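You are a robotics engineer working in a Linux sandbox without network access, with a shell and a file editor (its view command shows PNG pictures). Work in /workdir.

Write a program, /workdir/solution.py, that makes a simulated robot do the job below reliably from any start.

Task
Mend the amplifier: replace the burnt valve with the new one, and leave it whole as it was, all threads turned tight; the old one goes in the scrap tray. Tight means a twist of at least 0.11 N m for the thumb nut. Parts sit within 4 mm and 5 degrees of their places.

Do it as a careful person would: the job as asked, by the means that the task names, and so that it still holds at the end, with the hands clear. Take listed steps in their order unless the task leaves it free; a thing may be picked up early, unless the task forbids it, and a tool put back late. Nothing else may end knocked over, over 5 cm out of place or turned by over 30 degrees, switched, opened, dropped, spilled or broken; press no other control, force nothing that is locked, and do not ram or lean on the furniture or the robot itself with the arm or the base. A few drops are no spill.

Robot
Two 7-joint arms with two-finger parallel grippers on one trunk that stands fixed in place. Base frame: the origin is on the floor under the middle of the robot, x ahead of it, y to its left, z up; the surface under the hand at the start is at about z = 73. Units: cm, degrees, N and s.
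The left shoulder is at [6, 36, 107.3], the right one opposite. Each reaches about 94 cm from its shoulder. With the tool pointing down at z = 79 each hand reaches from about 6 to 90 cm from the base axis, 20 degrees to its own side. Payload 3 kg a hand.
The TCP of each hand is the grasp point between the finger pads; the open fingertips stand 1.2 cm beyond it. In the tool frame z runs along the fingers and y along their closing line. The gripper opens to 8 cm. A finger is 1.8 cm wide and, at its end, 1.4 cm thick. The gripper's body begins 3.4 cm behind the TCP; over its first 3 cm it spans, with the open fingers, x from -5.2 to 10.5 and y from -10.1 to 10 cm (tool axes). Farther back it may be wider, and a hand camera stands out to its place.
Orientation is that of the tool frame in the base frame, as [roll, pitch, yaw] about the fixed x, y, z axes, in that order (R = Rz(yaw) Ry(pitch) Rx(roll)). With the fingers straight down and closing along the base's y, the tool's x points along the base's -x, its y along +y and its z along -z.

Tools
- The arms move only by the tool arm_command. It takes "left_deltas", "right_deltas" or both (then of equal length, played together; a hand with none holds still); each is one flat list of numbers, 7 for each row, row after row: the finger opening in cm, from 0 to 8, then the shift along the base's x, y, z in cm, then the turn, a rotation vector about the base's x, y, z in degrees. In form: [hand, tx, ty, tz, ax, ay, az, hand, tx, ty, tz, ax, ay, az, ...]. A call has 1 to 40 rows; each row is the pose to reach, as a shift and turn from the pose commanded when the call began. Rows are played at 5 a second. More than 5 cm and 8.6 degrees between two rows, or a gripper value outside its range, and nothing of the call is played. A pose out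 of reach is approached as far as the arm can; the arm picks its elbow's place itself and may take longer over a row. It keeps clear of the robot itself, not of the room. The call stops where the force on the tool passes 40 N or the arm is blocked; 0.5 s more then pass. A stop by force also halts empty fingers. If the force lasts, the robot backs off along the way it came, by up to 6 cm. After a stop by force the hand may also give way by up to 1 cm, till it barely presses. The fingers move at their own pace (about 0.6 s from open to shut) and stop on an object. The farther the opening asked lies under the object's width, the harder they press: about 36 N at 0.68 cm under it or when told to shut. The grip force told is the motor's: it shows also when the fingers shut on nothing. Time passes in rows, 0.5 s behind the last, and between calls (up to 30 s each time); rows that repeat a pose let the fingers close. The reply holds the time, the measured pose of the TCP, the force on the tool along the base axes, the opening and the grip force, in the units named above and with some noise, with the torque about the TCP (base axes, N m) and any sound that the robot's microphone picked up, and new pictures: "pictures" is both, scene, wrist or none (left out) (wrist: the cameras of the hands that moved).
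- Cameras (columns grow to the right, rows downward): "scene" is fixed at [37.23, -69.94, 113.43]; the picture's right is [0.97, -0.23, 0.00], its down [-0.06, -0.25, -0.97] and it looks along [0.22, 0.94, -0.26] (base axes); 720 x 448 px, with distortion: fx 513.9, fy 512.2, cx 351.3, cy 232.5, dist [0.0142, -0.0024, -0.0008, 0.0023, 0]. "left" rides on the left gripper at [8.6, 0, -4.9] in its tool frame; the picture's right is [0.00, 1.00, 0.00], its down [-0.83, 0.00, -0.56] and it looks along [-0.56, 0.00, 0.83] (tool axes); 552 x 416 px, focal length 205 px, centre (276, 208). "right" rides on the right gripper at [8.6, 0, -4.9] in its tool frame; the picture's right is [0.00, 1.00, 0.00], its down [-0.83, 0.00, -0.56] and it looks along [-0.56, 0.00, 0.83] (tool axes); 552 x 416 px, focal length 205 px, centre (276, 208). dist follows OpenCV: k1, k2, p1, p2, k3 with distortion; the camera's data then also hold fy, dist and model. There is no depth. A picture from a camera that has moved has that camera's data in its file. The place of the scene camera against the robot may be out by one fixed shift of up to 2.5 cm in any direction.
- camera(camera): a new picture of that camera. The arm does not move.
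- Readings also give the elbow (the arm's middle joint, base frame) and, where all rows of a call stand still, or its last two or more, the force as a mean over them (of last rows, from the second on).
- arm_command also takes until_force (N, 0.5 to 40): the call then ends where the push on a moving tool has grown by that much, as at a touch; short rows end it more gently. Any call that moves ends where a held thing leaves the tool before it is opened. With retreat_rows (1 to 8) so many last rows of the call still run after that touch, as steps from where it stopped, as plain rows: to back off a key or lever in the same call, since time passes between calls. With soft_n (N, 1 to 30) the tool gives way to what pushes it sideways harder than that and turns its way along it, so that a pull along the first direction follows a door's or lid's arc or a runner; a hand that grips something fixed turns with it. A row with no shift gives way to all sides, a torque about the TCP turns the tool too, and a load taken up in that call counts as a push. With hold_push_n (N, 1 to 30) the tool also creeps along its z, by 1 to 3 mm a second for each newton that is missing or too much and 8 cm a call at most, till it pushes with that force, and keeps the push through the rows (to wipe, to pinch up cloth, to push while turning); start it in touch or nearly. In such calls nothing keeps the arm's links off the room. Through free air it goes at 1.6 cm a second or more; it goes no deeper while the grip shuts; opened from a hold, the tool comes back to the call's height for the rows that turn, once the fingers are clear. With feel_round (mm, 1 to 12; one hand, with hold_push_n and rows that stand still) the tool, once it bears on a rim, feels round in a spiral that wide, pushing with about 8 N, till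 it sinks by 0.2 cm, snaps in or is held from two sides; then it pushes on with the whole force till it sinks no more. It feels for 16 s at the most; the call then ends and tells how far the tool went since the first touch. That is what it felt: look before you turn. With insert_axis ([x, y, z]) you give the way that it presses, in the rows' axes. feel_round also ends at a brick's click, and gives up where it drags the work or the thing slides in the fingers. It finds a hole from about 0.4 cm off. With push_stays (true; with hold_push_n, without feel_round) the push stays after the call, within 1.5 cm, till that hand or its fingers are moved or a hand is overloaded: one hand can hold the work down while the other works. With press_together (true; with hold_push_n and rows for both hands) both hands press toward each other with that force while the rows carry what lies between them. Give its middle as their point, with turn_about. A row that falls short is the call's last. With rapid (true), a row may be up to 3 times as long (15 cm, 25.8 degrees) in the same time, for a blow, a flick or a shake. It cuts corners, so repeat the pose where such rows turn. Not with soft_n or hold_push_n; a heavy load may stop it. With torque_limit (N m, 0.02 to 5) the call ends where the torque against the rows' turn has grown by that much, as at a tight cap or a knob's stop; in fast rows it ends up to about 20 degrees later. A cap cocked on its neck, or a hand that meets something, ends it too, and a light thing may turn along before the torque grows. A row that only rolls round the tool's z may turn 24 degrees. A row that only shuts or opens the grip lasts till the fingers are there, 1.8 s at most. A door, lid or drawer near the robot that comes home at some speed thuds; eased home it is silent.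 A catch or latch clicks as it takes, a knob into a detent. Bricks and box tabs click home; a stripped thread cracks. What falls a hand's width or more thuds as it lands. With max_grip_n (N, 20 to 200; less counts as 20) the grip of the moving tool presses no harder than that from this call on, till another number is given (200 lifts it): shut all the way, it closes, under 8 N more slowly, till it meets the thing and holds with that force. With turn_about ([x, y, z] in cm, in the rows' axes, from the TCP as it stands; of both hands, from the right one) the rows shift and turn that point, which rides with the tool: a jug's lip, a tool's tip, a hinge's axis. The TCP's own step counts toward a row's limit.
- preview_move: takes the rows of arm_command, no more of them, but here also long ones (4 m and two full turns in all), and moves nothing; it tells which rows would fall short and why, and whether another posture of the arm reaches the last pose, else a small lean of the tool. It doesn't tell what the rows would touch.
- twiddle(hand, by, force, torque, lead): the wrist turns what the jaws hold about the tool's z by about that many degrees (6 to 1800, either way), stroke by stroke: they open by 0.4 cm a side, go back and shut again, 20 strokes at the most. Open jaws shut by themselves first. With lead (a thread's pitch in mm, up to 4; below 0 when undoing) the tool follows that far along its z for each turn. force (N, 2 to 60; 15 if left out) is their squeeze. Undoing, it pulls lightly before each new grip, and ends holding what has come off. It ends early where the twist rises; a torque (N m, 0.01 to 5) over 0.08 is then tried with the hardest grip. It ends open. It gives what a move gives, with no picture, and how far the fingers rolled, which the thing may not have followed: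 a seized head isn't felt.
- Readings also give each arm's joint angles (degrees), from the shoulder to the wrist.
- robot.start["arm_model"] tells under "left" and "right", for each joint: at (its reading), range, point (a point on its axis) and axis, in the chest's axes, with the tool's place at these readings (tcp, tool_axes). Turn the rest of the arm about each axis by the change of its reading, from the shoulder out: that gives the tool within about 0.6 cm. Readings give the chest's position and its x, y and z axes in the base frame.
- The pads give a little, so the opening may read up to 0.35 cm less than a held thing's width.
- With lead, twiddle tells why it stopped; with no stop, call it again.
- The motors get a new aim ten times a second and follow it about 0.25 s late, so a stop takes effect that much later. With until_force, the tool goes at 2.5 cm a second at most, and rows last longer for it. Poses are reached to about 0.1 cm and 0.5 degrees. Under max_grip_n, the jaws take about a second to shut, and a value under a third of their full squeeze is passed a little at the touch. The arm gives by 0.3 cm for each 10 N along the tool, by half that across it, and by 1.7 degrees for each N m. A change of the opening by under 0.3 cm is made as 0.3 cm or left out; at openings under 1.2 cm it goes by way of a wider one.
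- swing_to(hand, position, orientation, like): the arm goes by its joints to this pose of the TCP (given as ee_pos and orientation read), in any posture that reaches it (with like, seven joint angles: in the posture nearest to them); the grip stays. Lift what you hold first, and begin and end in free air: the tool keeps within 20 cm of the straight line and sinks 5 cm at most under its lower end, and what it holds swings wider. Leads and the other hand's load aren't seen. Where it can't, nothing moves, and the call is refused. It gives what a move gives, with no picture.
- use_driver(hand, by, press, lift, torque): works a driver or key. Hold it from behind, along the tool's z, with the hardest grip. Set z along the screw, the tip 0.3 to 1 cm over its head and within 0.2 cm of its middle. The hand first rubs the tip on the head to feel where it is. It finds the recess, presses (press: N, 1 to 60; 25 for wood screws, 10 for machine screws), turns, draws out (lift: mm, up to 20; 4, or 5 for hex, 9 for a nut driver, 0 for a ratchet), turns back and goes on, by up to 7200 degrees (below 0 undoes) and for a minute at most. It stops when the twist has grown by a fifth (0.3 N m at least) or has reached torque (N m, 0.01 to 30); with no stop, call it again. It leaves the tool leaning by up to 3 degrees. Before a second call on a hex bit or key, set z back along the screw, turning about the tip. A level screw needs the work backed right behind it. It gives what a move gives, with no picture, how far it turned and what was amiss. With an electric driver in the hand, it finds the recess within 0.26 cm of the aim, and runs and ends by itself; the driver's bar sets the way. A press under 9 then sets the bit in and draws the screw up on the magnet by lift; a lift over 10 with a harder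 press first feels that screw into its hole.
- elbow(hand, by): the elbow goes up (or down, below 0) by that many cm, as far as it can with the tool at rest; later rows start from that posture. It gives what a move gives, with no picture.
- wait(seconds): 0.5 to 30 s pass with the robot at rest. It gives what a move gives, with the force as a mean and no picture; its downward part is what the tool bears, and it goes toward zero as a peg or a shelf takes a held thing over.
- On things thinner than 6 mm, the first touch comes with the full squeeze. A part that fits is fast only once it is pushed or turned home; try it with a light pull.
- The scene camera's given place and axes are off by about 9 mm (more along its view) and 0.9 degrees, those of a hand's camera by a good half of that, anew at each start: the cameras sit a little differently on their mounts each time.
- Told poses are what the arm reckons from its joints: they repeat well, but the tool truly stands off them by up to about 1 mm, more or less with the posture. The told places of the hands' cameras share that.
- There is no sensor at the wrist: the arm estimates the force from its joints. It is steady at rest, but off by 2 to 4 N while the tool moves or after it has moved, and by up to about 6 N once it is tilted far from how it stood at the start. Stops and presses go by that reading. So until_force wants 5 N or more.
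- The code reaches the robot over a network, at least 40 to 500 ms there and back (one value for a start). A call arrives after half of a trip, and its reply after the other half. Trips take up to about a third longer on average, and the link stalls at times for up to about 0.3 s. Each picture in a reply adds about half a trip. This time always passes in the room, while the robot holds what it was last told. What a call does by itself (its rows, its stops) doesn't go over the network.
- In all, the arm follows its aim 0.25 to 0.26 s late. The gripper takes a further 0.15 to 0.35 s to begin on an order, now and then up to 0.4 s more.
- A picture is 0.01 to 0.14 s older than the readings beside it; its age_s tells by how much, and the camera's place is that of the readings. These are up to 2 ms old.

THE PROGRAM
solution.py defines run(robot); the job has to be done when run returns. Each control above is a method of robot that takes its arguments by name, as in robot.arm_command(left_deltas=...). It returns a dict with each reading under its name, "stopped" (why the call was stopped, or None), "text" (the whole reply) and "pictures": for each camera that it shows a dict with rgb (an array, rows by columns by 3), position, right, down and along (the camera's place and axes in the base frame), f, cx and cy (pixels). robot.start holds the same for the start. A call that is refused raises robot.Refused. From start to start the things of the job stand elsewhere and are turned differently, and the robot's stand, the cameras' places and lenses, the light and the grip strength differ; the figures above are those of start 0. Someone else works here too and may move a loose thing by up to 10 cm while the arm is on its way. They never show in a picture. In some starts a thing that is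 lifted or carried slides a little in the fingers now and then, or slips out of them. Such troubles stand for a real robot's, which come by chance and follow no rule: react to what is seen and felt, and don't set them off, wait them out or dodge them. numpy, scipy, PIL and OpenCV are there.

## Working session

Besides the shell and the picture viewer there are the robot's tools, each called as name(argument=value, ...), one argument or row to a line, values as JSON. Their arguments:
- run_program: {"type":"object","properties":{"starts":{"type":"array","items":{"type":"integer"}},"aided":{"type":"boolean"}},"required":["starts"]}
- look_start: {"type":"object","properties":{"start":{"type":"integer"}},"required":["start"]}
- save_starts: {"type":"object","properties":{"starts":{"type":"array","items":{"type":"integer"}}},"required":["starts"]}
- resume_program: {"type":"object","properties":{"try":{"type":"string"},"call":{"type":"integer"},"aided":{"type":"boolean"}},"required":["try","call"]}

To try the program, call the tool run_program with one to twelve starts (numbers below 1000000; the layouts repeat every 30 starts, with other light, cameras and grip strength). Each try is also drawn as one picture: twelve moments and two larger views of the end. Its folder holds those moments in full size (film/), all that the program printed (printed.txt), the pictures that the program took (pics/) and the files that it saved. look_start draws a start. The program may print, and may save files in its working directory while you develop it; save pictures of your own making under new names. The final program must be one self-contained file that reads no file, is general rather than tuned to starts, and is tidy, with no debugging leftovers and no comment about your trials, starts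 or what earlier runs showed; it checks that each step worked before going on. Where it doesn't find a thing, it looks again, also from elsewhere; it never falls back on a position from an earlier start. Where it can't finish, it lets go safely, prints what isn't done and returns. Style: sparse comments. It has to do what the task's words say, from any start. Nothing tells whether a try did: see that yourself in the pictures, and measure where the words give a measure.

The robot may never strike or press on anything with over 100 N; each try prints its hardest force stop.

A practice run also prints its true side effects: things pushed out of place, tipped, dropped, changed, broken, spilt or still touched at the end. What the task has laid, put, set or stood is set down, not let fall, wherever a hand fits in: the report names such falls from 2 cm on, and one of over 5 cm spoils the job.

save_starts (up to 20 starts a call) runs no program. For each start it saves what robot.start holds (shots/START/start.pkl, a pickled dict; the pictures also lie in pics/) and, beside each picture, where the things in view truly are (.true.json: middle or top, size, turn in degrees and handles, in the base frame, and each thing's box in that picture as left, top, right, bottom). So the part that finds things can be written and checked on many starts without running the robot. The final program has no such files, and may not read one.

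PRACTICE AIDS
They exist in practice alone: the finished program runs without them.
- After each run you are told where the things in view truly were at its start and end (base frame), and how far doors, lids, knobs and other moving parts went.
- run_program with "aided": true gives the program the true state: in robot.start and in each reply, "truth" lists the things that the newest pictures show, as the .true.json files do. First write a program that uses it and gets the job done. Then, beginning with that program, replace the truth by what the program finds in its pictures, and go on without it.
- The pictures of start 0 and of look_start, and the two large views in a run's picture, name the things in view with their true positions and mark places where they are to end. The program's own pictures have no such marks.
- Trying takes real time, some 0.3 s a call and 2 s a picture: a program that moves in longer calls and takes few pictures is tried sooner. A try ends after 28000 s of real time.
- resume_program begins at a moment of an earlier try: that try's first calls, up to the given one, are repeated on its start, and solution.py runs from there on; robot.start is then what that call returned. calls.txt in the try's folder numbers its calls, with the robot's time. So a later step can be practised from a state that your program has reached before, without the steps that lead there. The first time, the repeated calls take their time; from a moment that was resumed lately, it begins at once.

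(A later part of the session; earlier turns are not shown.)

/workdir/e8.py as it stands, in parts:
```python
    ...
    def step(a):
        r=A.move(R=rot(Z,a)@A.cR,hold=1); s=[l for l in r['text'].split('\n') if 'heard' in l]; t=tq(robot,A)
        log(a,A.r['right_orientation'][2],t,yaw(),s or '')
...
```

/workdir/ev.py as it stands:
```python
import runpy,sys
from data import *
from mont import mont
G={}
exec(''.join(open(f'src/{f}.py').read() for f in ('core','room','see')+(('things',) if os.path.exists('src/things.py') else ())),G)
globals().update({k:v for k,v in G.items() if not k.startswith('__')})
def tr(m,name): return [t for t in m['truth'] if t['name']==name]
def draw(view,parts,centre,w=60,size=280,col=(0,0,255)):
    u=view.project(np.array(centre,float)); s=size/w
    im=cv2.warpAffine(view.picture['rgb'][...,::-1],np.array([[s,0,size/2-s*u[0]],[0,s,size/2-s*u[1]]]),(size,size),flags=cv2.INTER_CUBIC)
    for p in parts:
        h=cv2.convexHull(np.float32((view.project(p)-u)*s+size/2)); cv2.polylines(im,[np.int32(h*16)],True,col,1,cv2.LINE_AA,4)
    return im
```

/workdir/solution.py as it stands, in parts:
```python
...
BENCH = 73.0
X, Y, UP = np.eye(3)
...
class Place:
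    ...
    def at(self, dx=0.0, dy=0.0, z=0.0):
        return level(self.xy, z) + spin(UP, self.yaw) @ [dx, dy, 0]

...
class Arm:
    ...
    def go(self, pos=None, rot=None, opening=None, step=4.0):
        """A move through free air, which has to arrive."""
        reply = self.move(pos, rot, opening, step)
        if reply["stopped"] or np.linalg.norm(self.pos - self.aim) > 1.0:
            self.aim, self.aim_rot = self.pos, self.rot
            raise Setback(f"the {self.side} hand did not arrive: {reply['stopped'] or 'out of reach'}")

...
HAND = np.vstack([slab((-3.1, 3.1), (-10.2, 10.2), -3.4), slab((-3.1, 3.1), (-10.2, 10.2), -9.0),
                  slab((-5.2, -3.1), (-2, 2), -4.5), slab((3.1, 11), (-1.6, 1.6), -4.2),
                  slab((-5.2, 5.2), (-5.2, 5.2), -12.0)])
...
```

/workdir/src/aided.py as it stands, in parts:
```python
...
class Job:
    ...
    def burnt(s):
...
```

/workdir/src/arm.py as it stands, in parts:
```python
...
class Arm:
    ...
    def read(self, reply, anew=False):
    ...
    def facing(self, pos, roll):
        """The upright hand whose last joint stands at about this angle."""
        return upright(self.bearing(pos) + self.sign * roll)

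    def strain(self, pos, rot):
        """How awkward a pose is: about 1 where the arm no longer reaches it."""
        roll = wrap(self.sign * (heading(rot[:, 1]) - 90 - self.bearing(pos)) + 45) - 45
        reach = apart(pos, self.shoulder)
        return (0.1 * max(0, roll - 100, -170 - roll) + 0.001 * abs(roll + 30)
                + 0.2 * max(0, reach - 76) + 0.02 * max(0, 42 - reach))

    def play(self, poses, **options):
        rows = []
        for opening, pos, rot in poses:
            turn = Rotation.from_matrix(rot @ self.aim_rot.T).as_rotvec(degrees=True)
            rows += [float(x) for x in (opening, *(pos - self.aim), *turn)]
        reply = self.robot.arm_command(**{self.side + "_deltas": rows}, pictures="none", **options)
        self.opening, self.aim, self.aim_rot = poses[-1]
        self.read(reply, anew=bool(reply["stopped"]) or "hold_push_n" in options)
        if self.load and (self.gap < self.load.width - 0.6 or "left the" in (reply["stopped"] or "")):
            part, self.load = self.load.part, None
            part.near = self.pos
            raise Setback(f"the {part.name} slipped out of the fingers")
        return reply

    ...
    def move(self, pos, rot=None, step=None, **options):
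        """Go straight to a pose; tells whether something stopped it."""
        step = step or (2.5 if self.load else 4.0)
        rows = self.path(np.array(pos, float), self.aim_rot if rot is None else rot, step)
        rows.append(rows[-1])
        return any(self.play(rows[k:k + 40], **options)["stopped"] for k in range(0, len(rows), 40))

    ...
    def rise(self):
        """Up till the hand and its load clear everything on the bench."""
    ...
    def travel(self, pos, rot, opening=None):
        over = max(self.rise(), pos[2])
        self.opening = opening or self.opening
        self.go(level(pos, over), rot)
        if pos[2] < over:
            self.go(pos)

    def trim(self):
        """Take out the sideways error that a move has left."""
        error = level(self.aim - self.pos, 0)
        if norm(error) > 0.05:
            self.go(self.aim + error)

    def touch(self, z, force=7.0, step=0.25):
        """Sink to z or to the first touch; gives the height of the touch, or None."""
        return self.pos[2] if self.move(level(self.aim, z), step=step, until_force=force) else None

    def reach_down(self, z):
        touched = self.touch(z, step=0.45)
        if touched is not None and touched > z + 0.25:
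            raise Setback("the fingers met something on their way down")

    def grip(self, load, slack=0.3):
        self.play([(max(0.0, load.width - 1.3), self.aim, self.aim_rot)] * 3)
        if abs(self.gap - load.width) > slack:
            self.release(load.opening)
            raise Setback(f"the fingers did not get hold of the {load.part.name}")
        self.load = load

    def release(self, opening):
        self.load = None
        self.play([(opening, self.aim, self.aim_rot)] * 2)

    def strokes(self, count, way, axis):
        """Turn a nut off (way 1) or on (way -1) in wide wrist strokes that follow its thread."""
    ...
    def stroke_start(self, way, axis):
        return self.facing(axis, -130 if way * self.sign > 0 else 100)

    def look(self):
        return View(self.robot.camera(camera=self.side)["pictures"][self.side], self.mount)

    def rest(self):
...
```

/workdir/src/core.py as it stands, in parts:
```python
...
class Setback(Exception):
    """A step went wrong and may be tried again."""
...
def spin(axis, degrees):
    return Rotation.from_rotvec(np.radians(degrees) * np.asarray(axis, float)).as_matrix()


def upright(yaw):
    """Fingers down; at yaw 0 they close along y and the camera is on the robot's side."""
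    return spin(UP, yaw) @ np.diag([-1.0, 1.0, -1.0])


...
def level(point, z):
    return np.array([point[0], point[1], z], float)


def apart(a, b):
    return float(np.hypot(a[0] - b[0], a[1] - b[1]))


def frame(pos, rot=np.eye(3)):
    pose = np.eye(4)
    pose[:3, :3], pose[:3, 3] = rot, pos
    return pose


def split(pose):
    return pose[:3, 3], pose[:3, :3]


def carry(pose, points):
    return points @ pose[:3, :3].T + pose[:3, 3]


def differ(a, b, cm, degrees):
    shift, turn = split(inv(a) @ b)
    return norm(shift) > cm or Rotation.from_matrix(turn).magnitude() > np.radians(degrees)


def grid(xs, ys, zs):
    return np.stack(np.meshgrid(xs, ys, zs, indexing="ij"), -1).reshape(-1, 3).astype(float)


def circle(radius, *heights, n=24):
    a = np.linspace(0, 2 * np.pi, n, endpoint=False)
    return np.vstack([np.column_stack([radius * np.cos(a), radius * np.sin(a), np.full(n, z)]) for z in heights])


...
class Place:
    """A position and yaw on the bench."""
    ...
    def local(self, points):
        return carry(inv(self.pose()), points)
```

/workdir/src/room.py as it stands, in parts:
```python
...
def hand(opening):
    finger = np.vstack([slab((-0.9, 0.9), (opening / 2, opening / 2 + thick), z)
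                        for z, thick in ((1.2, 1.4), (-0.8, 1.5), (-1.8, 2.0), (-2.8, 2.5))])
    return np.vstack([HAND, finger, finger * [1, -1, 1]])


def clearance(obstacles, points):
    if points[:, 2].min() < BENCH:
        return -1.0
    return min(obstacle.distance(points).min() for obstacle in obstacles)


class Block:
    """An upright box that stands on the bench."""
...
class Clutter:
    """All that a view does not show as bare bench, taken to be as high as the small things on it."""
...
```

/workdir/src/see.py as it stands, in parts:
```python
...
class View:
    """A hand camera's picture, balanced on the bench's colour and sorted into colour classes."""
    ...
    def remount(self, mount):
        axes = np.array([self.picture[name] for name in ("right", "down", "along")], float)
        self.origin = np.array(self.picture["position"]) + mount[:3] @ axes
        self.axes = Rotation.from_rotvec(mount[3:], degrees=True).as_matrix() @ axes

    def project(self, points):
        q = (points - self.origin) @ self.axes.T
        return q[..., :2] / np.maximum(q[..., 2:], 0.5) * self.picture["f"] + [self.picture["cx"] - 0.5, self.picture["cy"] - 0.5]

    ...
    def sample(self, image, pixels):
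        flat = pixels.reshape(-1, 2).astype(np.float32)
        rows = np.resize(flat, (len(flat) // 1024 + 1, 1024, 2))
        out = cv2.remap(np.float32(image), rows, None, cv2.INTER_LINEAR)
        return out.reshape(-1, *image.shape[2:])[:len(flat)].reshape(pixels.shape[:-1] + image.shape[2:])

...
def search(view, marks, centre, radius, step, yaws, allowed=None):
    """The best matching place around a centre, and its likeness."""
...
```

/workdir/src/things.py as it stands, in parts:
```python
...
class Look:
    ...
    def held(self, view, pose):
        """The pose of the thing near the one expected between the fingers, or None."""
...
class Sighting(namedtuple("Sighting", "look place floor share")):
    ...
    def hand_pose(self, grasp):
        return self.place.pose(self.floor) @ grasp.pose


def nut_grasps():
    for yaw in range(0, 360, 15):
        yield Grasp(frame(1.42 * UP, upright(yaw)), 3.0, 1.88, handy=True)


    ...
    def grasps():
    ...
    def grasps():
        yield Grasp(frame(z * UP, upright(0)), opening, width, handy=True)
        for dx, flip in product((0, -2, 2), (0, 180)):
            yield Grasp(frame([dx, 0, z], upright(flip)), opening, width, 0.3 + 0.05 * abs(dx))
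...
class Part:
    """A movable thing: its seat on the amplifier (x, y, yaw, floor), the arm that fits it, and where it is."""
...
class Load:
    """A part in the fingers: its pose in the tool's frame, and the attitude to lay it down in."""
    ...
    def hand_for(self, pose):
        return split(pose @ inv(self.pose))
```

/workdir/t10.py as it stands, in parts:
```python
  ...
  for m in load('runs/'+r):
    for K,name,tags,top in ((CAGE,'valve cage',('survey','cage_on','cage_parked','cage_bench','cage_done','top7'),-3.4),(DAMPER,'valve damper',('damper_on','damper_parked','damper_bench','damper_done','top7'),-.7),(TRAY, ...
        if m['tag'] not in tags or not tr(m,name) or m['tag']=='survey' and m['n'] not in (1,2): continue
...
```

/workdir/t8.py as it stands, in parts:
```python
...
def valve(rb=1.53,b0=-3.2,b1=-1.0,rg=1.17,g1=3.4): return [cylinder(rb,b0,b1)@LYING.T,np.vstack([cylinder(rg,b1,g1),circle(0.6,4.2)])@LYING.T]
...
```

View /workdir/v/a.png

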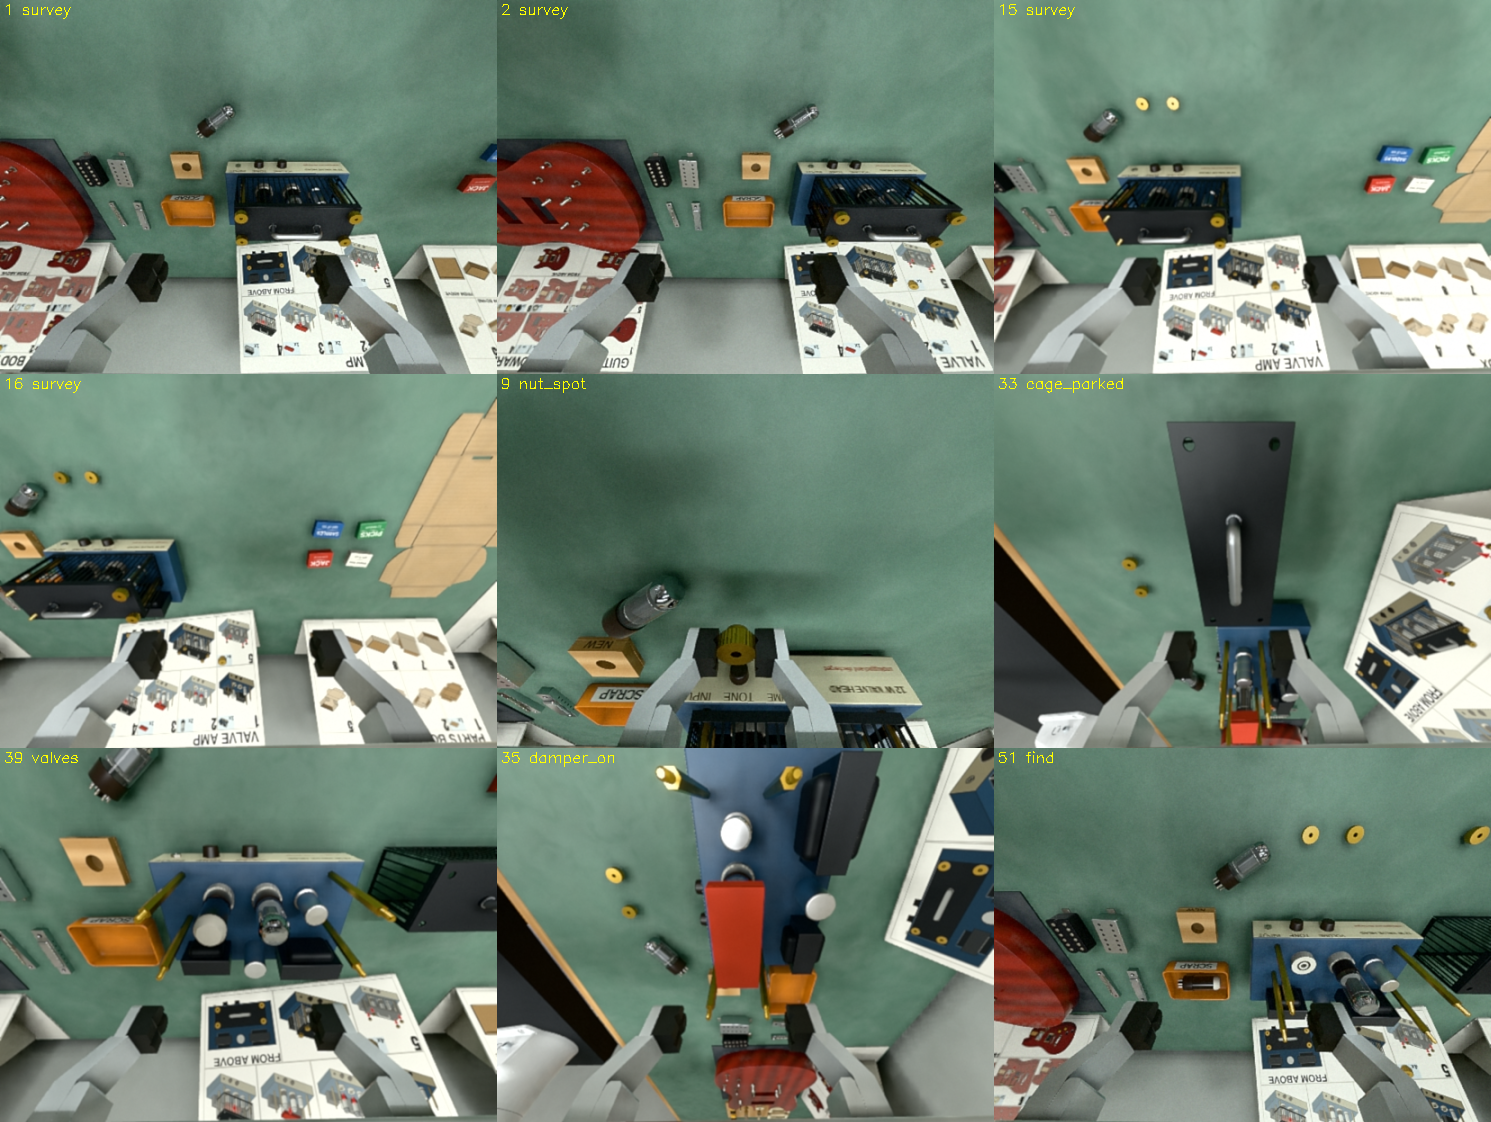

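```bash
cd /workdir && grep -l olive t*.py; cat t6.py t7.py; cat runs/015_start0/calls.txt | sed -n 1,12p | cut -c1-200; cat mont.py; grep -n "twiddle" -r runs/014_start0/solution.py | head; cat runs/014_start*/printed.txt | cut -c1-260 | head -30
```

```text
t11.py
t5.py
from ev import *
ims=[]
for r,tags in (('015_start0',(1,51,53,58)),('015_start10',(2,51,53)),('015_start19',(2,)),('015_start25',(2,51,53))):
  M={m['n']:m for m in load('runs/'+r)}
  for n in tags:
    m=M[n]; v=View(pic(m),np.load(f"runs/{r}/mount_{m['side']}.npy"))
    t=[t for t in tr(m,'valve') if t['tilt']>10][0]; c=np.array(t['centre']); w=205*14/np.linalg.norm(c-v.origin)
    ims.append(draw(v,[],c,w,270))
    keep=v.picture['rgb']; v.picture['rgb']=np.uint8(255*np.dstack([v.classes['brown'],v.classes['bench'],v.classes['grey']])); ims.append(draw(v,[],c,w,270))
mont(ims,'v/a.png',6)
from ev import *
for r,n,pts in (('015_start25',53,[(130,20),(200,160),(60,110),(100,150),(110,100),(140,110),(100,200),(230,230)]),('015_start10',53,[(85,90),(75,80),(130,180),(135,40),(115,165)]),('015_start0',58,[(130,60),(125,100),(110,70),(160,100)])):
    m={m['n']:m for m in load('runs/'+r)}[n]; v=View(pic(m),np.load(f"runs/{r}/mount_{m['side']}.npy"))
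    t=[t for t in tr(m,'valve') if t['tilt']>10][0]; c=np.array(t['centre']); w=205*14/np.linalg.norm(c-v.origin); u=v.project(c)
    for p in pts:
        q=(u+(np.array(p)-135)*w/270).astype(int); px=v.rgb[q[1]-1:q[1]+2,q[0]-1:q[0]+2].mean((0,1)); print(r,p,px.round(),cv2.cvtColor(px[None,None],cv2.COLOR_RGB2HSV)[0,0].round(2))
m={m['n']:m for m in load('runs/015_start0')}[16]; v=View(pic(m),np.zeros(6))
for q in ((412,165),(405,178),(418,172)): px=v.rgb[q[1],q[0]]; print(px.round(),cv2.cvtColor(px[None,None],cv2.COLOR_RGB2HSV)[0,0].round(2))
1 2.2 s arm_command
2 4.5 s arm_command
3 4.5 s camera
4 6.1 s arm_command
5 6.2 s camera
6 8.6 s arm_command
7 8.6 s camera
8 10.2 s arm_command
9 10.3 s camera
10 11.9 s arm_command
11 11.9 s camera
12 13.5 s arm_command
import sys,cv2,numpy as np
def mont(files,out,cols,scale=1.0,labels=None):
    ims=[cv2.imread(f) if isinstance(f,str) else f for f in files]
    ims=[cv2.resize(i,None,fx=scale,fy=scale,interpolation=cv2.INTER_AREA if scale<1 else cv2.INTER_CUBIC) for i in ims]
    h=max(i.shape[0] for i in ims);w=max(i.shape[1] for i in ims)
    rows=(len(ims)+cols-1)//cols
    M=np.zeros((rows*h,cols*w,3),np.uint8)
    for k,i in enumerate(ims):
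        r,c=divmod(k,cols);M[r*h:r*h+i.shape[0],c*w:c*w+i.shape[1]]=i
        if labels: cv2.putText(M,str(labels[k]),(c*w+3,r*h+14),0,0.5,(0,255,255),1)
    cv2.imwrite(out,M)
if __name__=='__main__':
    mont(sys.argv[4:],sys.argv[1],int(sys.argv[2]),float(sys.argv[3]),[f.split('/')[-1] for f in sys.argv[4:]])
```

```bash
cd /workdir && cat t5.py; for f in e5.py e6.py e7.py e8.py; do grep -n twiddle $f; done; for d in runs/01[34]_start*; do echo $d; cut -c1-330 $d/printed.txt | grep -i -E "twid|stop|rose|turn" | head -3; done | head -40
```

```text
from ev import *
import time
STUDS=grid((-2.8,2.8),(-8.8,8.8),[0])
def around(points,centres): return (centres[:,None]+points).reshape(-1,3)
def rod(r,zs): return np.vstack([circle(r,z,8) for z in zs])
ims=[]
for r in ('015_start0','015_start10','015_start25'):
  M=load('runs/'+r); C=np.array(tr(M[0],'valve cage')[0]['centre'])
  for m in M:
    if m['tag'] in ('damper_on','valves','damper_done','cage_on','cage_done','stud','socket','damper_over','burnt','new_done') and m['n']!=34:
        v=View(pic(m),np.load(f"runs/{r}/mount_{m['side']}.npy"))
        out=[]
        caged=m['tag'] in ('cage_on','cage_done','stud')
        inner=[rod(.18,(88.9,89.35,89.8))]; outer=[rod(.42,(88.9,89.4,89.9)),rod(.15,(90.15,))]
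        if not caged: inner+=[rod(.3,(83,85,87,88.4))]; outer=[rod(.42,(89.4,89.9)),rod(.15,(90.15,)),rod(.65,(83,85,87,88.4))]
        for w in (0.5,1.0):
          marks=[('olive',1,around(np.vstack(inner),STUDS)),('olive',-w,around(np.vstack(outer),STUDS))]
          for e in (.55,-.35):
              t0=time.time(); p,sh=search([v],marks,[C[0]+e,C[1]-e,0],1.0,0.15,np.arange(-3,3.1,1.0)+e)
              out.append('%5.2f %5.2f %4.1f (%.2f)'%(*(p.xy-C[:2]),p.yaw,sh))
        print(r[9:],m['n'],m['tag'].ljust(11),'|'.join(out),round(time.time()-t0,2))
38:        r=A.take(robot.twiddle(hand='right', by=900, lead=0.8, torque=[0.15,0.2,0.25,0.3,0.4,0.6][case], force=15)); A.sync(); A.say(); log(r['text'][r['text'].find('fingers rolled'):].replace('\n','; '))
runs/013_start0
runs/013_start2
runs/013_start3
runs/013_start4
runs/013_start5
runs/013_start8
runs/014_start0
runs/014_start2
runs/014_start3
runs/014_start8
```

```bash
cd /workdir && ls runs/013_start0 runs/014_start0; for d in runs/013_start*; do echo $d; grep -h "fingers rolled" $d/log.txt | cut -c1-300; done; cat e8.py | tail -15
```

```text
runs/013_start0:
calls.txt
film
film.png
log.txt
pics
printed.txt
solution.py

runs/014_start0:
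calls.txt
film
film.png
log.txt
pics
printed.txt
solution.py
runs/013_start0
fingers rolled: 322.0; strokes: 5; stopped: the twist at the wrist rose to the torque asked for
runs/013_start2
fingers rolled: 295.0; strokes: 4; stopped: the twist at the wrist rose to the torque asked for
runs/013_start3
fingers rolled: 900.0; strokes: 6
fingers rolled: 900.0; strokes: 7
fingers rolled: 900.0; strokes: 7
runs/013_start4
fingers rolled: 900.0; strokes: 6
fingers rolled: 900.0; strokes: 7
fingers rolled: 900.0; strokes: 7
runs/013_start5
fingers rolled: 330.0; strokes: 4; stopped: the twist at the wrist rose to the torque asked for
runs/013_start8
fingers rolled: 329.0; strokes: 5; stopped: it turns too hard, or the strokes slip, at about 0.38 N m
    L.move([42,50,110])
    n=c+[-2.8,-8.8,0]
    A.move(n+[0,0,98], down(90), grip=3.0); A.say(); A.move(n+[0,0,90.3], step=1.5,hold=1); A.say()
    def yaw():
        r=robot.camera(camera='right')
        return [(t['yaw']) for t in truth(r,'thumb nut') if abs(t['centre'][0]-n[0])+abs(t['centre'][1]-n[1])<2]
    def step(a):
        r=A.move(R=rot(Z,a)@A.cR,hold=1); s=[l for l in r['text'].split('\n') if 'heard' in l]; t=tq(robot,A)
        log(a,A.r['right_orientation'][2],t,yaw(),s or '')
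    log('free');
    for a in (5,5,-5,-5): step(a)
    A.move(grip=0,hold=3,max_grip_n=20 if case%2 else 200); A.say()
    for a in (2,2,2,4,4,8,8,16): step(a)
    for a in (-8,-8,-8,-6,-6,-4,-4,-4,-4,-4,-8,-8,-16,-32): step(a)
    A.move(grip=3,hold=2); log('open',tq(robot,A),yaw())
```

```bash
cd /workdir && cat > src/job.py <<'EOF'


# The job

TRIES = 6
LOOKOUTS = ((-14, -10), (-14, 14), (4, -24), (4, 24), (-10, -42), (-10, 44), (16, -10), (16, 12))
MEETING = np.array([45, 0, 102.0])
BASE_GRIP, SIDEWAYS = MEETING - 4.4 * UP, spin(X, 90) @ upright(90)
PROBES = np.vstack([np.zeros(3), circle(0.25, 0, n=4), circle(0.5, 0, n=8)])


class Job:
    def __init__(self, robot):
        self.robot = robot
        self.left, self.right = Arm(robot, "left"), Arm(robot, "right")
        self.nuts = [Part("thumb nut", NUT_LOOKS, NUT_BODY, self.left if y > 0 else self.right, (x, y, 0, PLATE),
                          (-16, 6 + 1.2 * y + x)) for x, y, _ in sorted(STUDS, key=lambda stud: -stud[1])]
        self.cage = Part("valve cage", [CAGE], CAGE_BODY, self.left, (0, 0, -90, 79.2), (-1, 29), (-90,))
        self.damper = Part("valve damper", [DAMPER], DAMPER_BODY, self.left, (0, -1.7, -90, 86.5), (-16, 30), (0, -90))
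        self.burnt = Part("burnt valve", [BURNT], VALVE_BODY, self.right, parking=(-17, -14))
        self.valve = Part("new valve", [VALVE], VALVE_BODY, self.right, parking=(-17, -14))
        self.tray = Part("scrap tray", [TRAY], None, self.right, parking=(6, -20))
        self.burnt.fitted, self.socket = True, None

    def steps(self):
        return [("find the amplifier with the left hand", self.calibrate, self.left),
                ("find the amplifier with the right hand", self.calibrate, self.right),
                *[("take a thumb nut off", self.take_off, nut) for nut in self.nuts[::-1]],
                ("take the cage off", self.take_off, self.cage),
                ("take the damper off", self.take_off, self.damper),
                ("put the burnt valve in the scrap tray", self.scrap, self.burnt),
                ("plug the new valve in", self.plug_in, self.valve),
                ("put the damper back", self.put_back, self.damper),
                ("put the cage back", self.put_back, self.cage),
                *[("turn a thumb nut tight", self.screw_on, nut) for nut in self.nuts]]

    def attempt(self, step, *what):
        for tried in range(TRIES):
            try:
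                if tried:
                    self.settle()
                step(*what)
                return True
            except (Setback, self.robot.Refused) as trouble:
                print(f"Setback: {trouble}")
        return False

    def settle(self):
        """Let things come to rest, and get both hands empty and clear."""
        reply = self.robot.wait(seconds=3)
        for arm in (self.left, self.right):
            arm.read(reply, anew=True)
            if not arm.load:
                arm.release(min(8.0, max(arm.opening, arm.gap + 1.0)))
            arm.rise()
        for arm in (self.right, self.left):
            if arm.load:
                self.put_aside(arm)

    def finish(self):
        self.settle()
        self.left.rest()
        self.right.rest()

    def other(self, arm):
        return self.right if arm is self.left else self.left

    def use(self, arm):
        self.other(arm).rest()
        return arm

    # Finding things

    def rough_amp(self, arm):
        view = View(self.robot.start["pictures"][arm.side], arm.mount)
        for y in (0, 25, -20, None):
            place, alike = search(view, WHOLE_AMP, [62, 5, 0], 35, 0.8, np.arange(-24, 25, 4.0))
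            if alike > 0.65:
                return place
            if y is not None:
                arm.travel(np.array([48, y, 112.0]), upright(0), 8.0)
                view = arm.look()
        raise Setback("the amplifier is not to be seen")

    def calibrate(self, arm):
        """Work out the amplifier's place and the camera's mounting from the nuts, seen from several sides."""
        amp = self.other(arm).amp or self.rough_amp(arm)
        middle = amp.at(0, 6 * arm.sign, 98)
        poses = [(amp.at(-14, y * arm.sign, 106), upright(0)) for y in (26, 10)]
        sights = []
        for pos, rot in poses + [(middle, arm.facing(middle, roll)) for roll in (95, 20, -55, -130)]:
            self.use(arm).travel(pos, rot, 8.0)
            view = arm.look()
            sights += [(view, stud, pixel) for stud in STUDS
                       if (pixel := nut_pixel(view, amp.at(*stud[:2], 90.2))) is not None]

        def misses(n):
            out = [0.6 * n[:6], [5 * (n[9] - 90.2)]]
            for view, stud, pixel in sights:
                view.remount(n[:6])
                out.append(view.project(Place(n[6:8], n[8]).at(*stud[:2], n[9])) - pixel)
            return np.concatenate(out)

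        solved = least_squares(misses, [*arm.mount, *amp.xy, amp.yaw, 90.2], loss="soft_l1", f_scale=0.4)
        if len(sights) < 9 or np.median(np.abs(solved.fun[7:])) > 0.5:
            self.other(arm).amp = self.other(arm).amp if len(sights) >= 4 else None
            raise Setback("the thumb nuts were not seen well enough")
        arm.mount, arm.amp = solved.x[:6], Place(solved.x[6:8], solved.x[8])

    def check_amp(self, arm):
        """Look whether the amplifier has moved, and follow it; gives the view."""
        amp = arm.amp
        self.use(arm).travel(amp.at(0, 0, 97), upright(amp.yaw), 8.0)
        view = arm.look()
        marks = stud_marks([nut.fitted for nut in self.nuts], np.array([nut.seat[:2] + (0,) for nut in self.nuts]),
                           self.cage.fitted)
        place, alike = search(view, marks, amp.at(), 1.0, 0.15, amp.yaw + np.arange(-3, 3.1))
        if alike < 0.45:
            rough, _ = search(view, CAGED_AMP if self.cage.fitted else OPEN_AMP, amp.at(), 13, 0.6,
                              amp.yaw + np.arange(-45, 46, 3.0))
            place, alike = search(view, marks, rough.at(), 2.0, 0.15, rough.yaw + np.arange(-6, 6.1))
        if alike < 0.35:
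            raise Setback("the amplifier's studs are not to be seen")
        if differ(amp.pose(), place.pose(), 0.3, 1.5):
            for each in (self.left, self.right):
                each.amp = Place.of(place.pose() @ inv(amp.pose()) @ each.amp.pose())
            return self.check_amp(arm)
        return view

    def blocks(self, arm, part):
        """The tall things that the hand has to clear while it handles a part."""
        amp = arm.amp
        blocks = [Block(amp, (-5.7, 10.8), (-12.6, 12.6), CHASSIS), Block(amp, (-7.5, -5), (-12.6, 12.6), 77.6),
                  Block(amp, (-4, 4), (-10, 10), PLATE), Block(amp, (4, 10.8), (-10, 10), 88),
                  Block(amp, (22, 60), (-200, 200), 95)]
        blocks += [Block(Place(amp.at(*nut.seat[:2])), (-half, half), (-half, half), 90.2)
                   for nut in self.nuts for half in [1.0 if nut.fitted else 0.3]]
        if self.cage.fitted:
            blocks.append(Block(amp, (-0.6, 0.6), (-4.5, 4.5), 91.9))
        elif part is not self.cage and self.cage.berth:
            blocks.append(Block(self.cage.berth, (-10, 10), (-4, 4), 85.7))
        return blocks

    def spot(self, arm, view, part, centre, radius):
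        """The best sighting of a part on any of the surfaces it may rest on, or None."""
        taken = [nut.near for nut in self.nuts if nut is not part and nut.near is not None] * (part in self.nuts)

        def on(floor):
            def allowed(centres):
                x, y, _ = np.abs(arm.amp.local(centres) - [2.55 * (floor != PLATE), 0, 0]).T
                ok = (x < 4) & (y < 10) if floor == PLATE else ((x < 8.3) & (y < 12.6)) == (floor != BENCH)
                for pos in taken:
                    ok &= norm(centres - pos, axis=1) > 1.6
                return ok
            return allowed

        floors = [BENCH] + ([part.seat[3]] if part.seat else []) + [CHASSIS] * (part in self.nuts)
        for floor in floors[::-1] if part.fitted else floors:
            if seen := part.spot(view, centre, radius, floor, on(floor)):
                return seen
        return None

    def find(self, part):
        """Look round till a part is seen from above; gives the arm that is there, its view and the sighting."""
        amp = part.arm.amp
        first = amp.at(*part.seat[:2]) if part.fitted else amp.at(*part.parking) if part.near is None else part.near
        for place in [first] + sorted((amp.at(*xy) for xy in LOOKOUTS), key=lambda place: apart(place, first)):
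            for _ in range(3):
                arm = min((part.arm, self.other(part.arm)),
                          key=lambda arm: max(apart(place, arm.shoulder), 77) if part is not self.tray else 0)
                self.use(arm).hover(place)
                view = arm.look()
                seen = self.spot(arm, view, part, place, 2.5) or self.spot(arm, view, part, place, 24)
                if not seen:
                    break
                if apart(seen.pos, place) < 6:
                    part.near, part.yaw = seen.pos, seen.place.yaw
                    return arm, view, seen
                place = seen.pos
        raise Setback(f"the {part.name} is not to be found")

    # Picking up and laying down

    def pick(self, part):
        """Take a part from where it rests, in the best grasp there is room for; gives the arm that holds it."""
        arm, view, seen = self.find(part)
        obstacles = [] if part.seat and seen.floor == part.seat[3] and part not in self.nuts else self.blocks(arm, part)
        if seen.floor == BENCH:
            obstacles.append(Clutter(view, [carry(seen.pose, part.body)]))

        def merit(grasp):
            pose = seen.hand_pose(grasp)
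            room = clearance(obstacles, carry(pose, hand(grasp.opening)))
            return min(room, 0.7) - (room < 0.1) - grasp.cost - arm.strain(*split(pose))

        grasp = max(seen.look.grasps(), key=merit)
        for height in (7.0, 3.5):
            pos, rot = split(seen.hand_pose(grasp))
            if height > 5:
                arm.travel(pos + height * UP, rot, grasp.opening)
            else:
                arm.go(pos + height * UP, rot, 2.0)
            closer = seen.again(arm.look())
            if not closer:
                raise Setback(f"the {part.name} is no longer where it was seen")
            seen = closer if height > 5 else seen
        arm.trim()
        arm.reach_down(pos[2])
        arm.grip(Load(part, seen.look, inv(frame(pos, rot)) @ seen.pose, grasp))
        part.fitted = False
        if seen.floor == BENCH:
            part.berth = seen.place
        self.check_hold(arm)
        arm.go(arm.aim + 2.5 * UP, step=0.7)
        arm.rise()
        return arm

    def fetch(self, part):
        """Get a part into its own arm's fingers the way it is fitted, laying it out anew where that is needed."""
        for _ in range(TRIES):
            arm = self.pick(part)
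            if arm is part.arm and arm.load.grasp.handy:
                return arm
            self.put_aside(arm)
        raise Setback(f"the {part.name} could not be laid out for a good grasp")

    def check_hold(self, arm):
        """Compare a load with how it last looked in the fingers, and follow it; tells whether it has slid."""
        load = arm.load
        if not load.look.slack:
            return False
        seen = load.look.held(arm.look(), arm.pose @ (load.pose if load.last_seen is None else load.last_seen))
        if seen is None:
            return False
        seen = inv(arm.pose) @ seen
        slid = load.last_seen is not None and differ(seen, load.last_seen, *load.look.slack)
        if slid:
            load.pose = seen @ inv(load.last_seen) @ load.pose
        if slid or load.last_seen is None:
            load.last_seen = seen
        return slid

    def free_place(self, arm, part, hand_at):
        """The bare stretch of bench nearest to a part's parking place where the hand can lay it."""
        for xy in (part.parking, *LOOKOUTS[:4]):
            wish = arm.amp.at(*xy, BENCH)
            self.use(arm).hover(wish)
            obstacles = self.blocks(arm, part) + [Clutter(arm.look())]
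            span = np.arange(-15, 15.1, 1.5)
            options = [(0.05 * apart(centre, wish) + 0.02 * k, Place(centre, yaw))
                       for centre in wish + grid(span, span, [0]) for k, yaw in enumerate(part.yaws)
                       if centre[0] > 39 and apart(centre, part.arm.shoulder) < 72]
            best = None
            for cost, place in sorted(options, key=lambda option: option[0]):
                if best and cost > best[0]:
                    break
                pose, body = hand_at(place)
                cost += arm.strain(*split(pose)) + part.arm.strain(place.at(), upright(place.yaw))
                if (cost < (best or [1.8])[0] and clearance(obstacles, body * [1, 1, 0] + BENCH * UP) > 2.8
                        and clearance(obstacles, carry(pose, HAND)) > 0.8):
                    best = cost, place
            if best:
                return best[1]
        raise Setback(f"there is no room to lay the {part.name} down")

    def put_aside(self, arm):
        part = arm.load.part
        if arm is self.left and arm.load.look is STANDING_VALVE:
            arm = self.pass_to_right()
        self.check_hold(arm)
        load = arm.load
        if part is not self.cage:
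            part.berth = self.free_place(arm, part, load.laid_at)
        pos, rot = split(load.laid_at(part.berth)[0])
        self.use(arm).travel(pos + 4.5 * UP, rot)
        touched = arm.touch(pos[2] - 0.8, step=0.4)
        if touched is not None and touched > pos[2] + 1.2:
            arm.rise()
            if part is self.cage:
                part.berth = Place(part.berth.at(-3, -2), part.berth.yaw)
            raise Setback(f"the {part.name} met something on its way down")
        arm.release(load.grasp.opening)
        part.near, part.yaw = part.berth.at(z=BENCH + 1), part.berth.yaw
        arm.go(arm.aim + 4 * UP, step=1.2)

    # Stripping and rebuilding

    def take_off(self, part):
        arm = part.arm
        if part.fitted:
            self.check_amp(arm)
        if part is self.cage and not part.berth:
            load = Load(part, CAGE, inv(next(CAGE.grasps()).pose) @ frame(CAGE.height * UP), next(CAGE.grasps()))
            part.berth = self.free_place(arm, part, load.laid_at)
        self.put_aside(self.unscrew(part) if part.fitted and part in self.nuts else self.pick(part))

    def unscrew(self, nut):
        arm, grasp = nut.arm, next(nut_grasps())
        axis = arm.amp.at(*nut.seat[:2])
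        arm.travel(level(axis, ABOVE), arm.stroke_start(1, axis), 2.8)
        if not nut.spot(arm.look(), axis, 0.7, PLATE):
            nut.fitted, nut.near = False, axis
            raise Setback("a thumb nut is not on its stud")
        arm.go(level(axis, 92), step=1.5)
        arm.trim()
        arm.reach_down(90.3)
        arm.strokes(11, 1, axis)
        arm.grip(Load(nut, NUT, inv(grasp.pose) @ frame(NUT.height * UP), grasp))
        if arm.touch(arm.aim[2] + 1.5, 8.0, 0.3) is not None:
            arm.release(2.8)
            raise Setback("a thumb nut is still on its thread")
        nut.fitted = False
        self.check_hold(arm)
        return arm

    def put_back(self, part):
        """Lower the damper or the cage on to its seat, probing round where it stands on something."""
        if not part.fitted:
            self.check_amp(part.arm)
        arm = self.fetch(part)
        x, y, yaw, floor = part.seat
        home = Sighting(arm.load.look, Place(arm.amp.at(x, y), arm.amp.yaw + yaw), floor, 1)
        pos, rot = arm.load.hand_for(home.pose)
        arm.travel(level(pos, arm.rise()), rot)
        self.check_hold(arm)
        pos, rot = arm.load.hand_for(home.pose)
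        arm.go(level(pos, arm.aim[2]), rot)
        arm.trim()
        for offset in PROBES:
            arm.go(level(pos + offset, arm.aim[2]))
            touched = arm.touch(pos[2] - 0.7, step=0.4)
            if touched is None or touched < pos[2] + 0.3:
                break
            arm.go(level(arm.aim, touched + 0.7))
        if touched is None or touched > pos[2] + 0.3:
            raise Setback(f"the {part.name} did not find its seat")
        arm.release(arm.load.grasp.opening)
        part.fitted, part.yaw = True, home.place.yaw
        arm.go(arm.aim + 7 * UP, step=1.5)
        seen = home.again(arm.look())
        if not seen or differ(seen.pose, home.pose, 0.35, 3.5):
            raise Setback(f"the {part.name} does not sit in its place")

    def screw_on(self, nut):
        arm = nut.arm
        self.check_amp(arm)
        axis = arm.amp.at(*nut.seat[:2])
        if nut.fitted:
            arm.travel(level(axis, 92), arm.stroke_start(-1, axis), 2.8)
            arm.reach_down(90.72)
        else:
            self.fetch(nut).travel(level(axis, 94), arm.stroke_start(-1, axis))
            if self.check_hold(arm):
                raise Setback("a thumb nut has slid in the fingers")
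            axis = self.find_thread(arm, axis)
            nut.fitted, nut.near, arm.load = True, level(axis, PLATE + 1), None
        arm.strokes(11, -1, axis)
        arm.release(2.8)
        arm.go(level(axis, 90.3), arm.facing(axis, -15))
        reply = arm.read(self.robot.twiddle(hand=arm.side, by=400, force=60, torque=0.17, lead=0.8), anew=True)
        arm.opening = 2.8
        arm.go(level(arm.aim, ABOVE), step=1.5)
        seen = nut.spot(arm.look(), axis, 0.7, PLATE)
        if not seen or apart(seen.pos, axis) > 0.3:
            nut.fitted = bool(seen)
            raise Setback("a thumb nut has not run down its stud")
        if "stopped:" not in reply["text"].partition("fingers rolled")[2]:
            raise Setback("a thumb nut does not feel tight")

    def find_thread(self, arm, axis):
        """Set the held nut on its stud; gives the stud's axis as felt."""
        arm.go(level(axis, 92), step=1.0)
        arm.trim()
        touched = arm.touch(90.45, step=0.15)
        if touched is not None and touched > 91.05:
            arm.play([(arm.opening, arm.aim, arm.aim_rot)] * 3, hold_push_n=8, feel_round=4)
            axis, touched = arm.pos, arm.pos[2]
        if touched is None or touched > 91.05:
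            raise Setback("a thumb nut did not find its stud")
        arm.go(level(axis, 90.72))
        return axis

    # The valves

    def pass_to_right(self):
        """Hand a valve from the left hand, which holds it from above, to the right, which takes its base."""
        top, side, grasp = self.left, self.right, handy_valve_grasp()
        part = top.load.part
        self.use(top).travel(MEETING, upright(0))
        side.opening = 5.0
        side.go(BASE_GRIP - 12 * Y, SIDEWAYS)
        try:
            side.go(BASE_GRIP - 5 * Y, step=2.0)
            if side.move(BASE_GRIP, step=0.5, until_force=8):
                raise Setback(f"the right hand met the {part.name} too early")
            side.grip(Load(part, part.looks[0], inv(grasp.pose) @ VALVE.pose(Place([0, 0]), 0), grasp))
            top.release(4.4)
            top.go(MEETING + 7 * UP, step=1.5)
            top.rest()
        finally:
            side.go(BASE_GRIP - 8 * Y, step=1.5)
            side.go(BASE_GRIP - 12 * Y, upright(90))
        return side

    def pass_to_left(self):
        top, side = self.left, self.right
        side.travel(BASE_GRIP - 12 * Y, upright(90))
        side.go(BASE_GRIP - 6 * Y, SIDEWAYS)
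        side.go(BASE_GRIP)
        try:
            top.travel(MEETING + 7 * UP, upright(0), 4.6)
            top.go(MEETING + 3.8 * UP)
            top.reach_down(MEETING[2])
            top.grip(standing_load(side.load.part))
            side.release(4.6)
        finally:
            if not top.load:
                top.go(MEETING + 7 * UP, step=1.5)
                top.rest()
            side.go(BASE_GRIP - 8 * Y, step=1.5)
            side.go(BASE_GRIP - 12 * Y, upright(90))
        side.rest()

    def unplug(self, burnt):
        arm = self.left
        view = self.check_amp(arm)
        caps = {y: view.sample(view.rgb.mean(2), view.project(arm.amp.at(0, y, 87.5) + VALVE_CAP)) for y in SOCKETS}
        milky = [y for y, cap in caps.items() if np.ptp(np.percentile(cap, (10, 90))) < 0.3 * np.median(cap)]
        if self.socket is None:
            if len(milky) != 1:
                raise Setback("the burnt valve cannot be told from the sound one")
            self.socket = milky[0]
        arm.travel(arm.amp.at(0, self.socket, 90), upright(arm.amp.yaw - 90), 4.4)
        arm.trim()
        arm.reach_down(85.55)
        arm.grip(standing_load(burnt))
        if arm.move(level(arm.aim, 88), step=0.3):
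            arm.release(4.4)
            raise Setback("the burnt valve does not come out")
        burnt.fitted = False
        arm.rise()

    def scrap(self, burnt):
        if burnt.fitted:
            self.unplug(burnt)
            self.pass_to_right()
        else:
            self.fetch(burnt)
        arm, _, tray = self.find(self.tray)
        walls = [Block(tray.place, (-6.25, 6.25), (side * 3.95, side * 4.25), 76.2) for side in (1, -1)]
        walls += [Block(tray.place, (side * 5.95, side * 6.25), (-4.25, 4.25), 76.2) for side in (1, -1)]
        obstacles, opening = walls + self.blocks(arm, burnt), arm.load.grasp.width + 0.8

        def laid(way):
            flip, skew, roll, dx, dy, lift = way
            return tray.place.pose(75 + lift) @ frame([dx, dy, 0], spin(UP, flip + skew) @ spin(X, roll) @ LYING)

        def merit(way):
            pos, rot = arm.load.hand_for(laid(way))
            room = clearance(obstacles, carry(frame(pos, rot), hand(opening)))
            return min(room, 0.6) - np.abs(way) @ [0, 0.004, 0.008, 0.05, 0.02, 0.2] - arm.strain(pos, rot)

        pose = laid(max(product((0, 180), (0, -10, 10), (0, -10, 10), (0, -1, 1), (0, -0.5, 0.5), (0, 0.6, 1.2)), key=merit))
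        pos, rot = arm.load.hand_for(pose)
        arm.travel(pos + 4.5 * UP, rot)
        if not tray.again(arm.look()):
            raise Setback("the scrap tray is no longer where it was seen")
        touched = arm.touch(pos[2] - 0.3, step=0.3)
        if touched is not None and touched > pos[2] + 1.0:
            raise Setback("the burnt valve met the tray's rim")
        arm.release(opening)
        burnt.near = pose[:3, 3]
        arm.go(pos + 5 * UP, step=1.2)
        arm, view, tray = self.find(self.tray)
        if not burnt.spot(view, tray.pos, 3, BENCH + 0.4):
            raise Setback("the burnt valve is not seen in the tray")

    def plug_in(self, valve):
        arm = self.left
        self.check_amp(arm)
        axis, rot = arm.amp.at(0, self.socket), upright(arm.amp.yaw - 90)
        if not valve.fitted:
            self.fetch(valve)
            self.pass_to_left()
            arm.travel(level(axis, 89), rot)
            arm.trim()
            self.find_socket(arm, axis)
            arm.release(4.4)
            valve.fitted = True
            arm.go(level(axis, arm.aim[2]))
        else:
            arm.travel(level(axis, 90), rot, 4.4)
        arm.reach_down(85.7)
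        try:
            arm.grip(standing_load(valve))
        except Setback:
            valve.fitted, valve.near = False, axis
            raise
        arm.load, arm.sounds = None, ""
        for force in (25, 36):
            if "snap" not in arm.sounds:
                arm.move(level(arm.aim, 84.6), step=0.15, until_force=force)
                arm.go(level(arm.aim, 85.6))
        arm.release(4.4)
        arm.go(level(axis, 91), step=1.5)
        if "snap" not in arm.sounds:
            arm.release(0.0)
            touched = arm.touch(88.2)
            arm.move(level(axis, 87.6), step=0.15, until_force=36)
            arm.go(level(axis, 91))
            if "snap" not in arm.sounds and (touched is None or touched > 88.85):
                raise Setback("the new valve has not snapped home")

    def find_socket(self, arm, axis):
        """Probe with the held valve till its spigot drops into the socket."""
        heights = []
        for offset in PROBES:
            arm.go(level(axis + offset, arm.aim[2]))
            heights.append(arm.touch(85.0))
            if heights[-1] is None:
                raise Setback("the new valve did not meet its socket")
            if heights[-1] < max(86.2, max(heights) - 0.6):
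                return
            arm.go(level(arm.aim, heights[-1] + 1.4))
            if heights[-1] > heights[0] + 0.6:
                arm.go(level(axis, arm.aim[2]))
                arm.touch(85.0)
                return
        raise Setback("the new valve did not find its socket")


def run(robot):
    job = Job(robot)
    steps = job.steps()
    while steps and job.attempt(*steps[0][1:]):
        del steps[0]
    clear = job.attempt(job.finish)
    undone = [name for name, *_ in steps] + ["get the hands empty and clear"] * (not clear)
    print("Not done: " + "; ".join(undone) if undone else "The amplifier is mended.")
EOF
```

```text
(no output)
```

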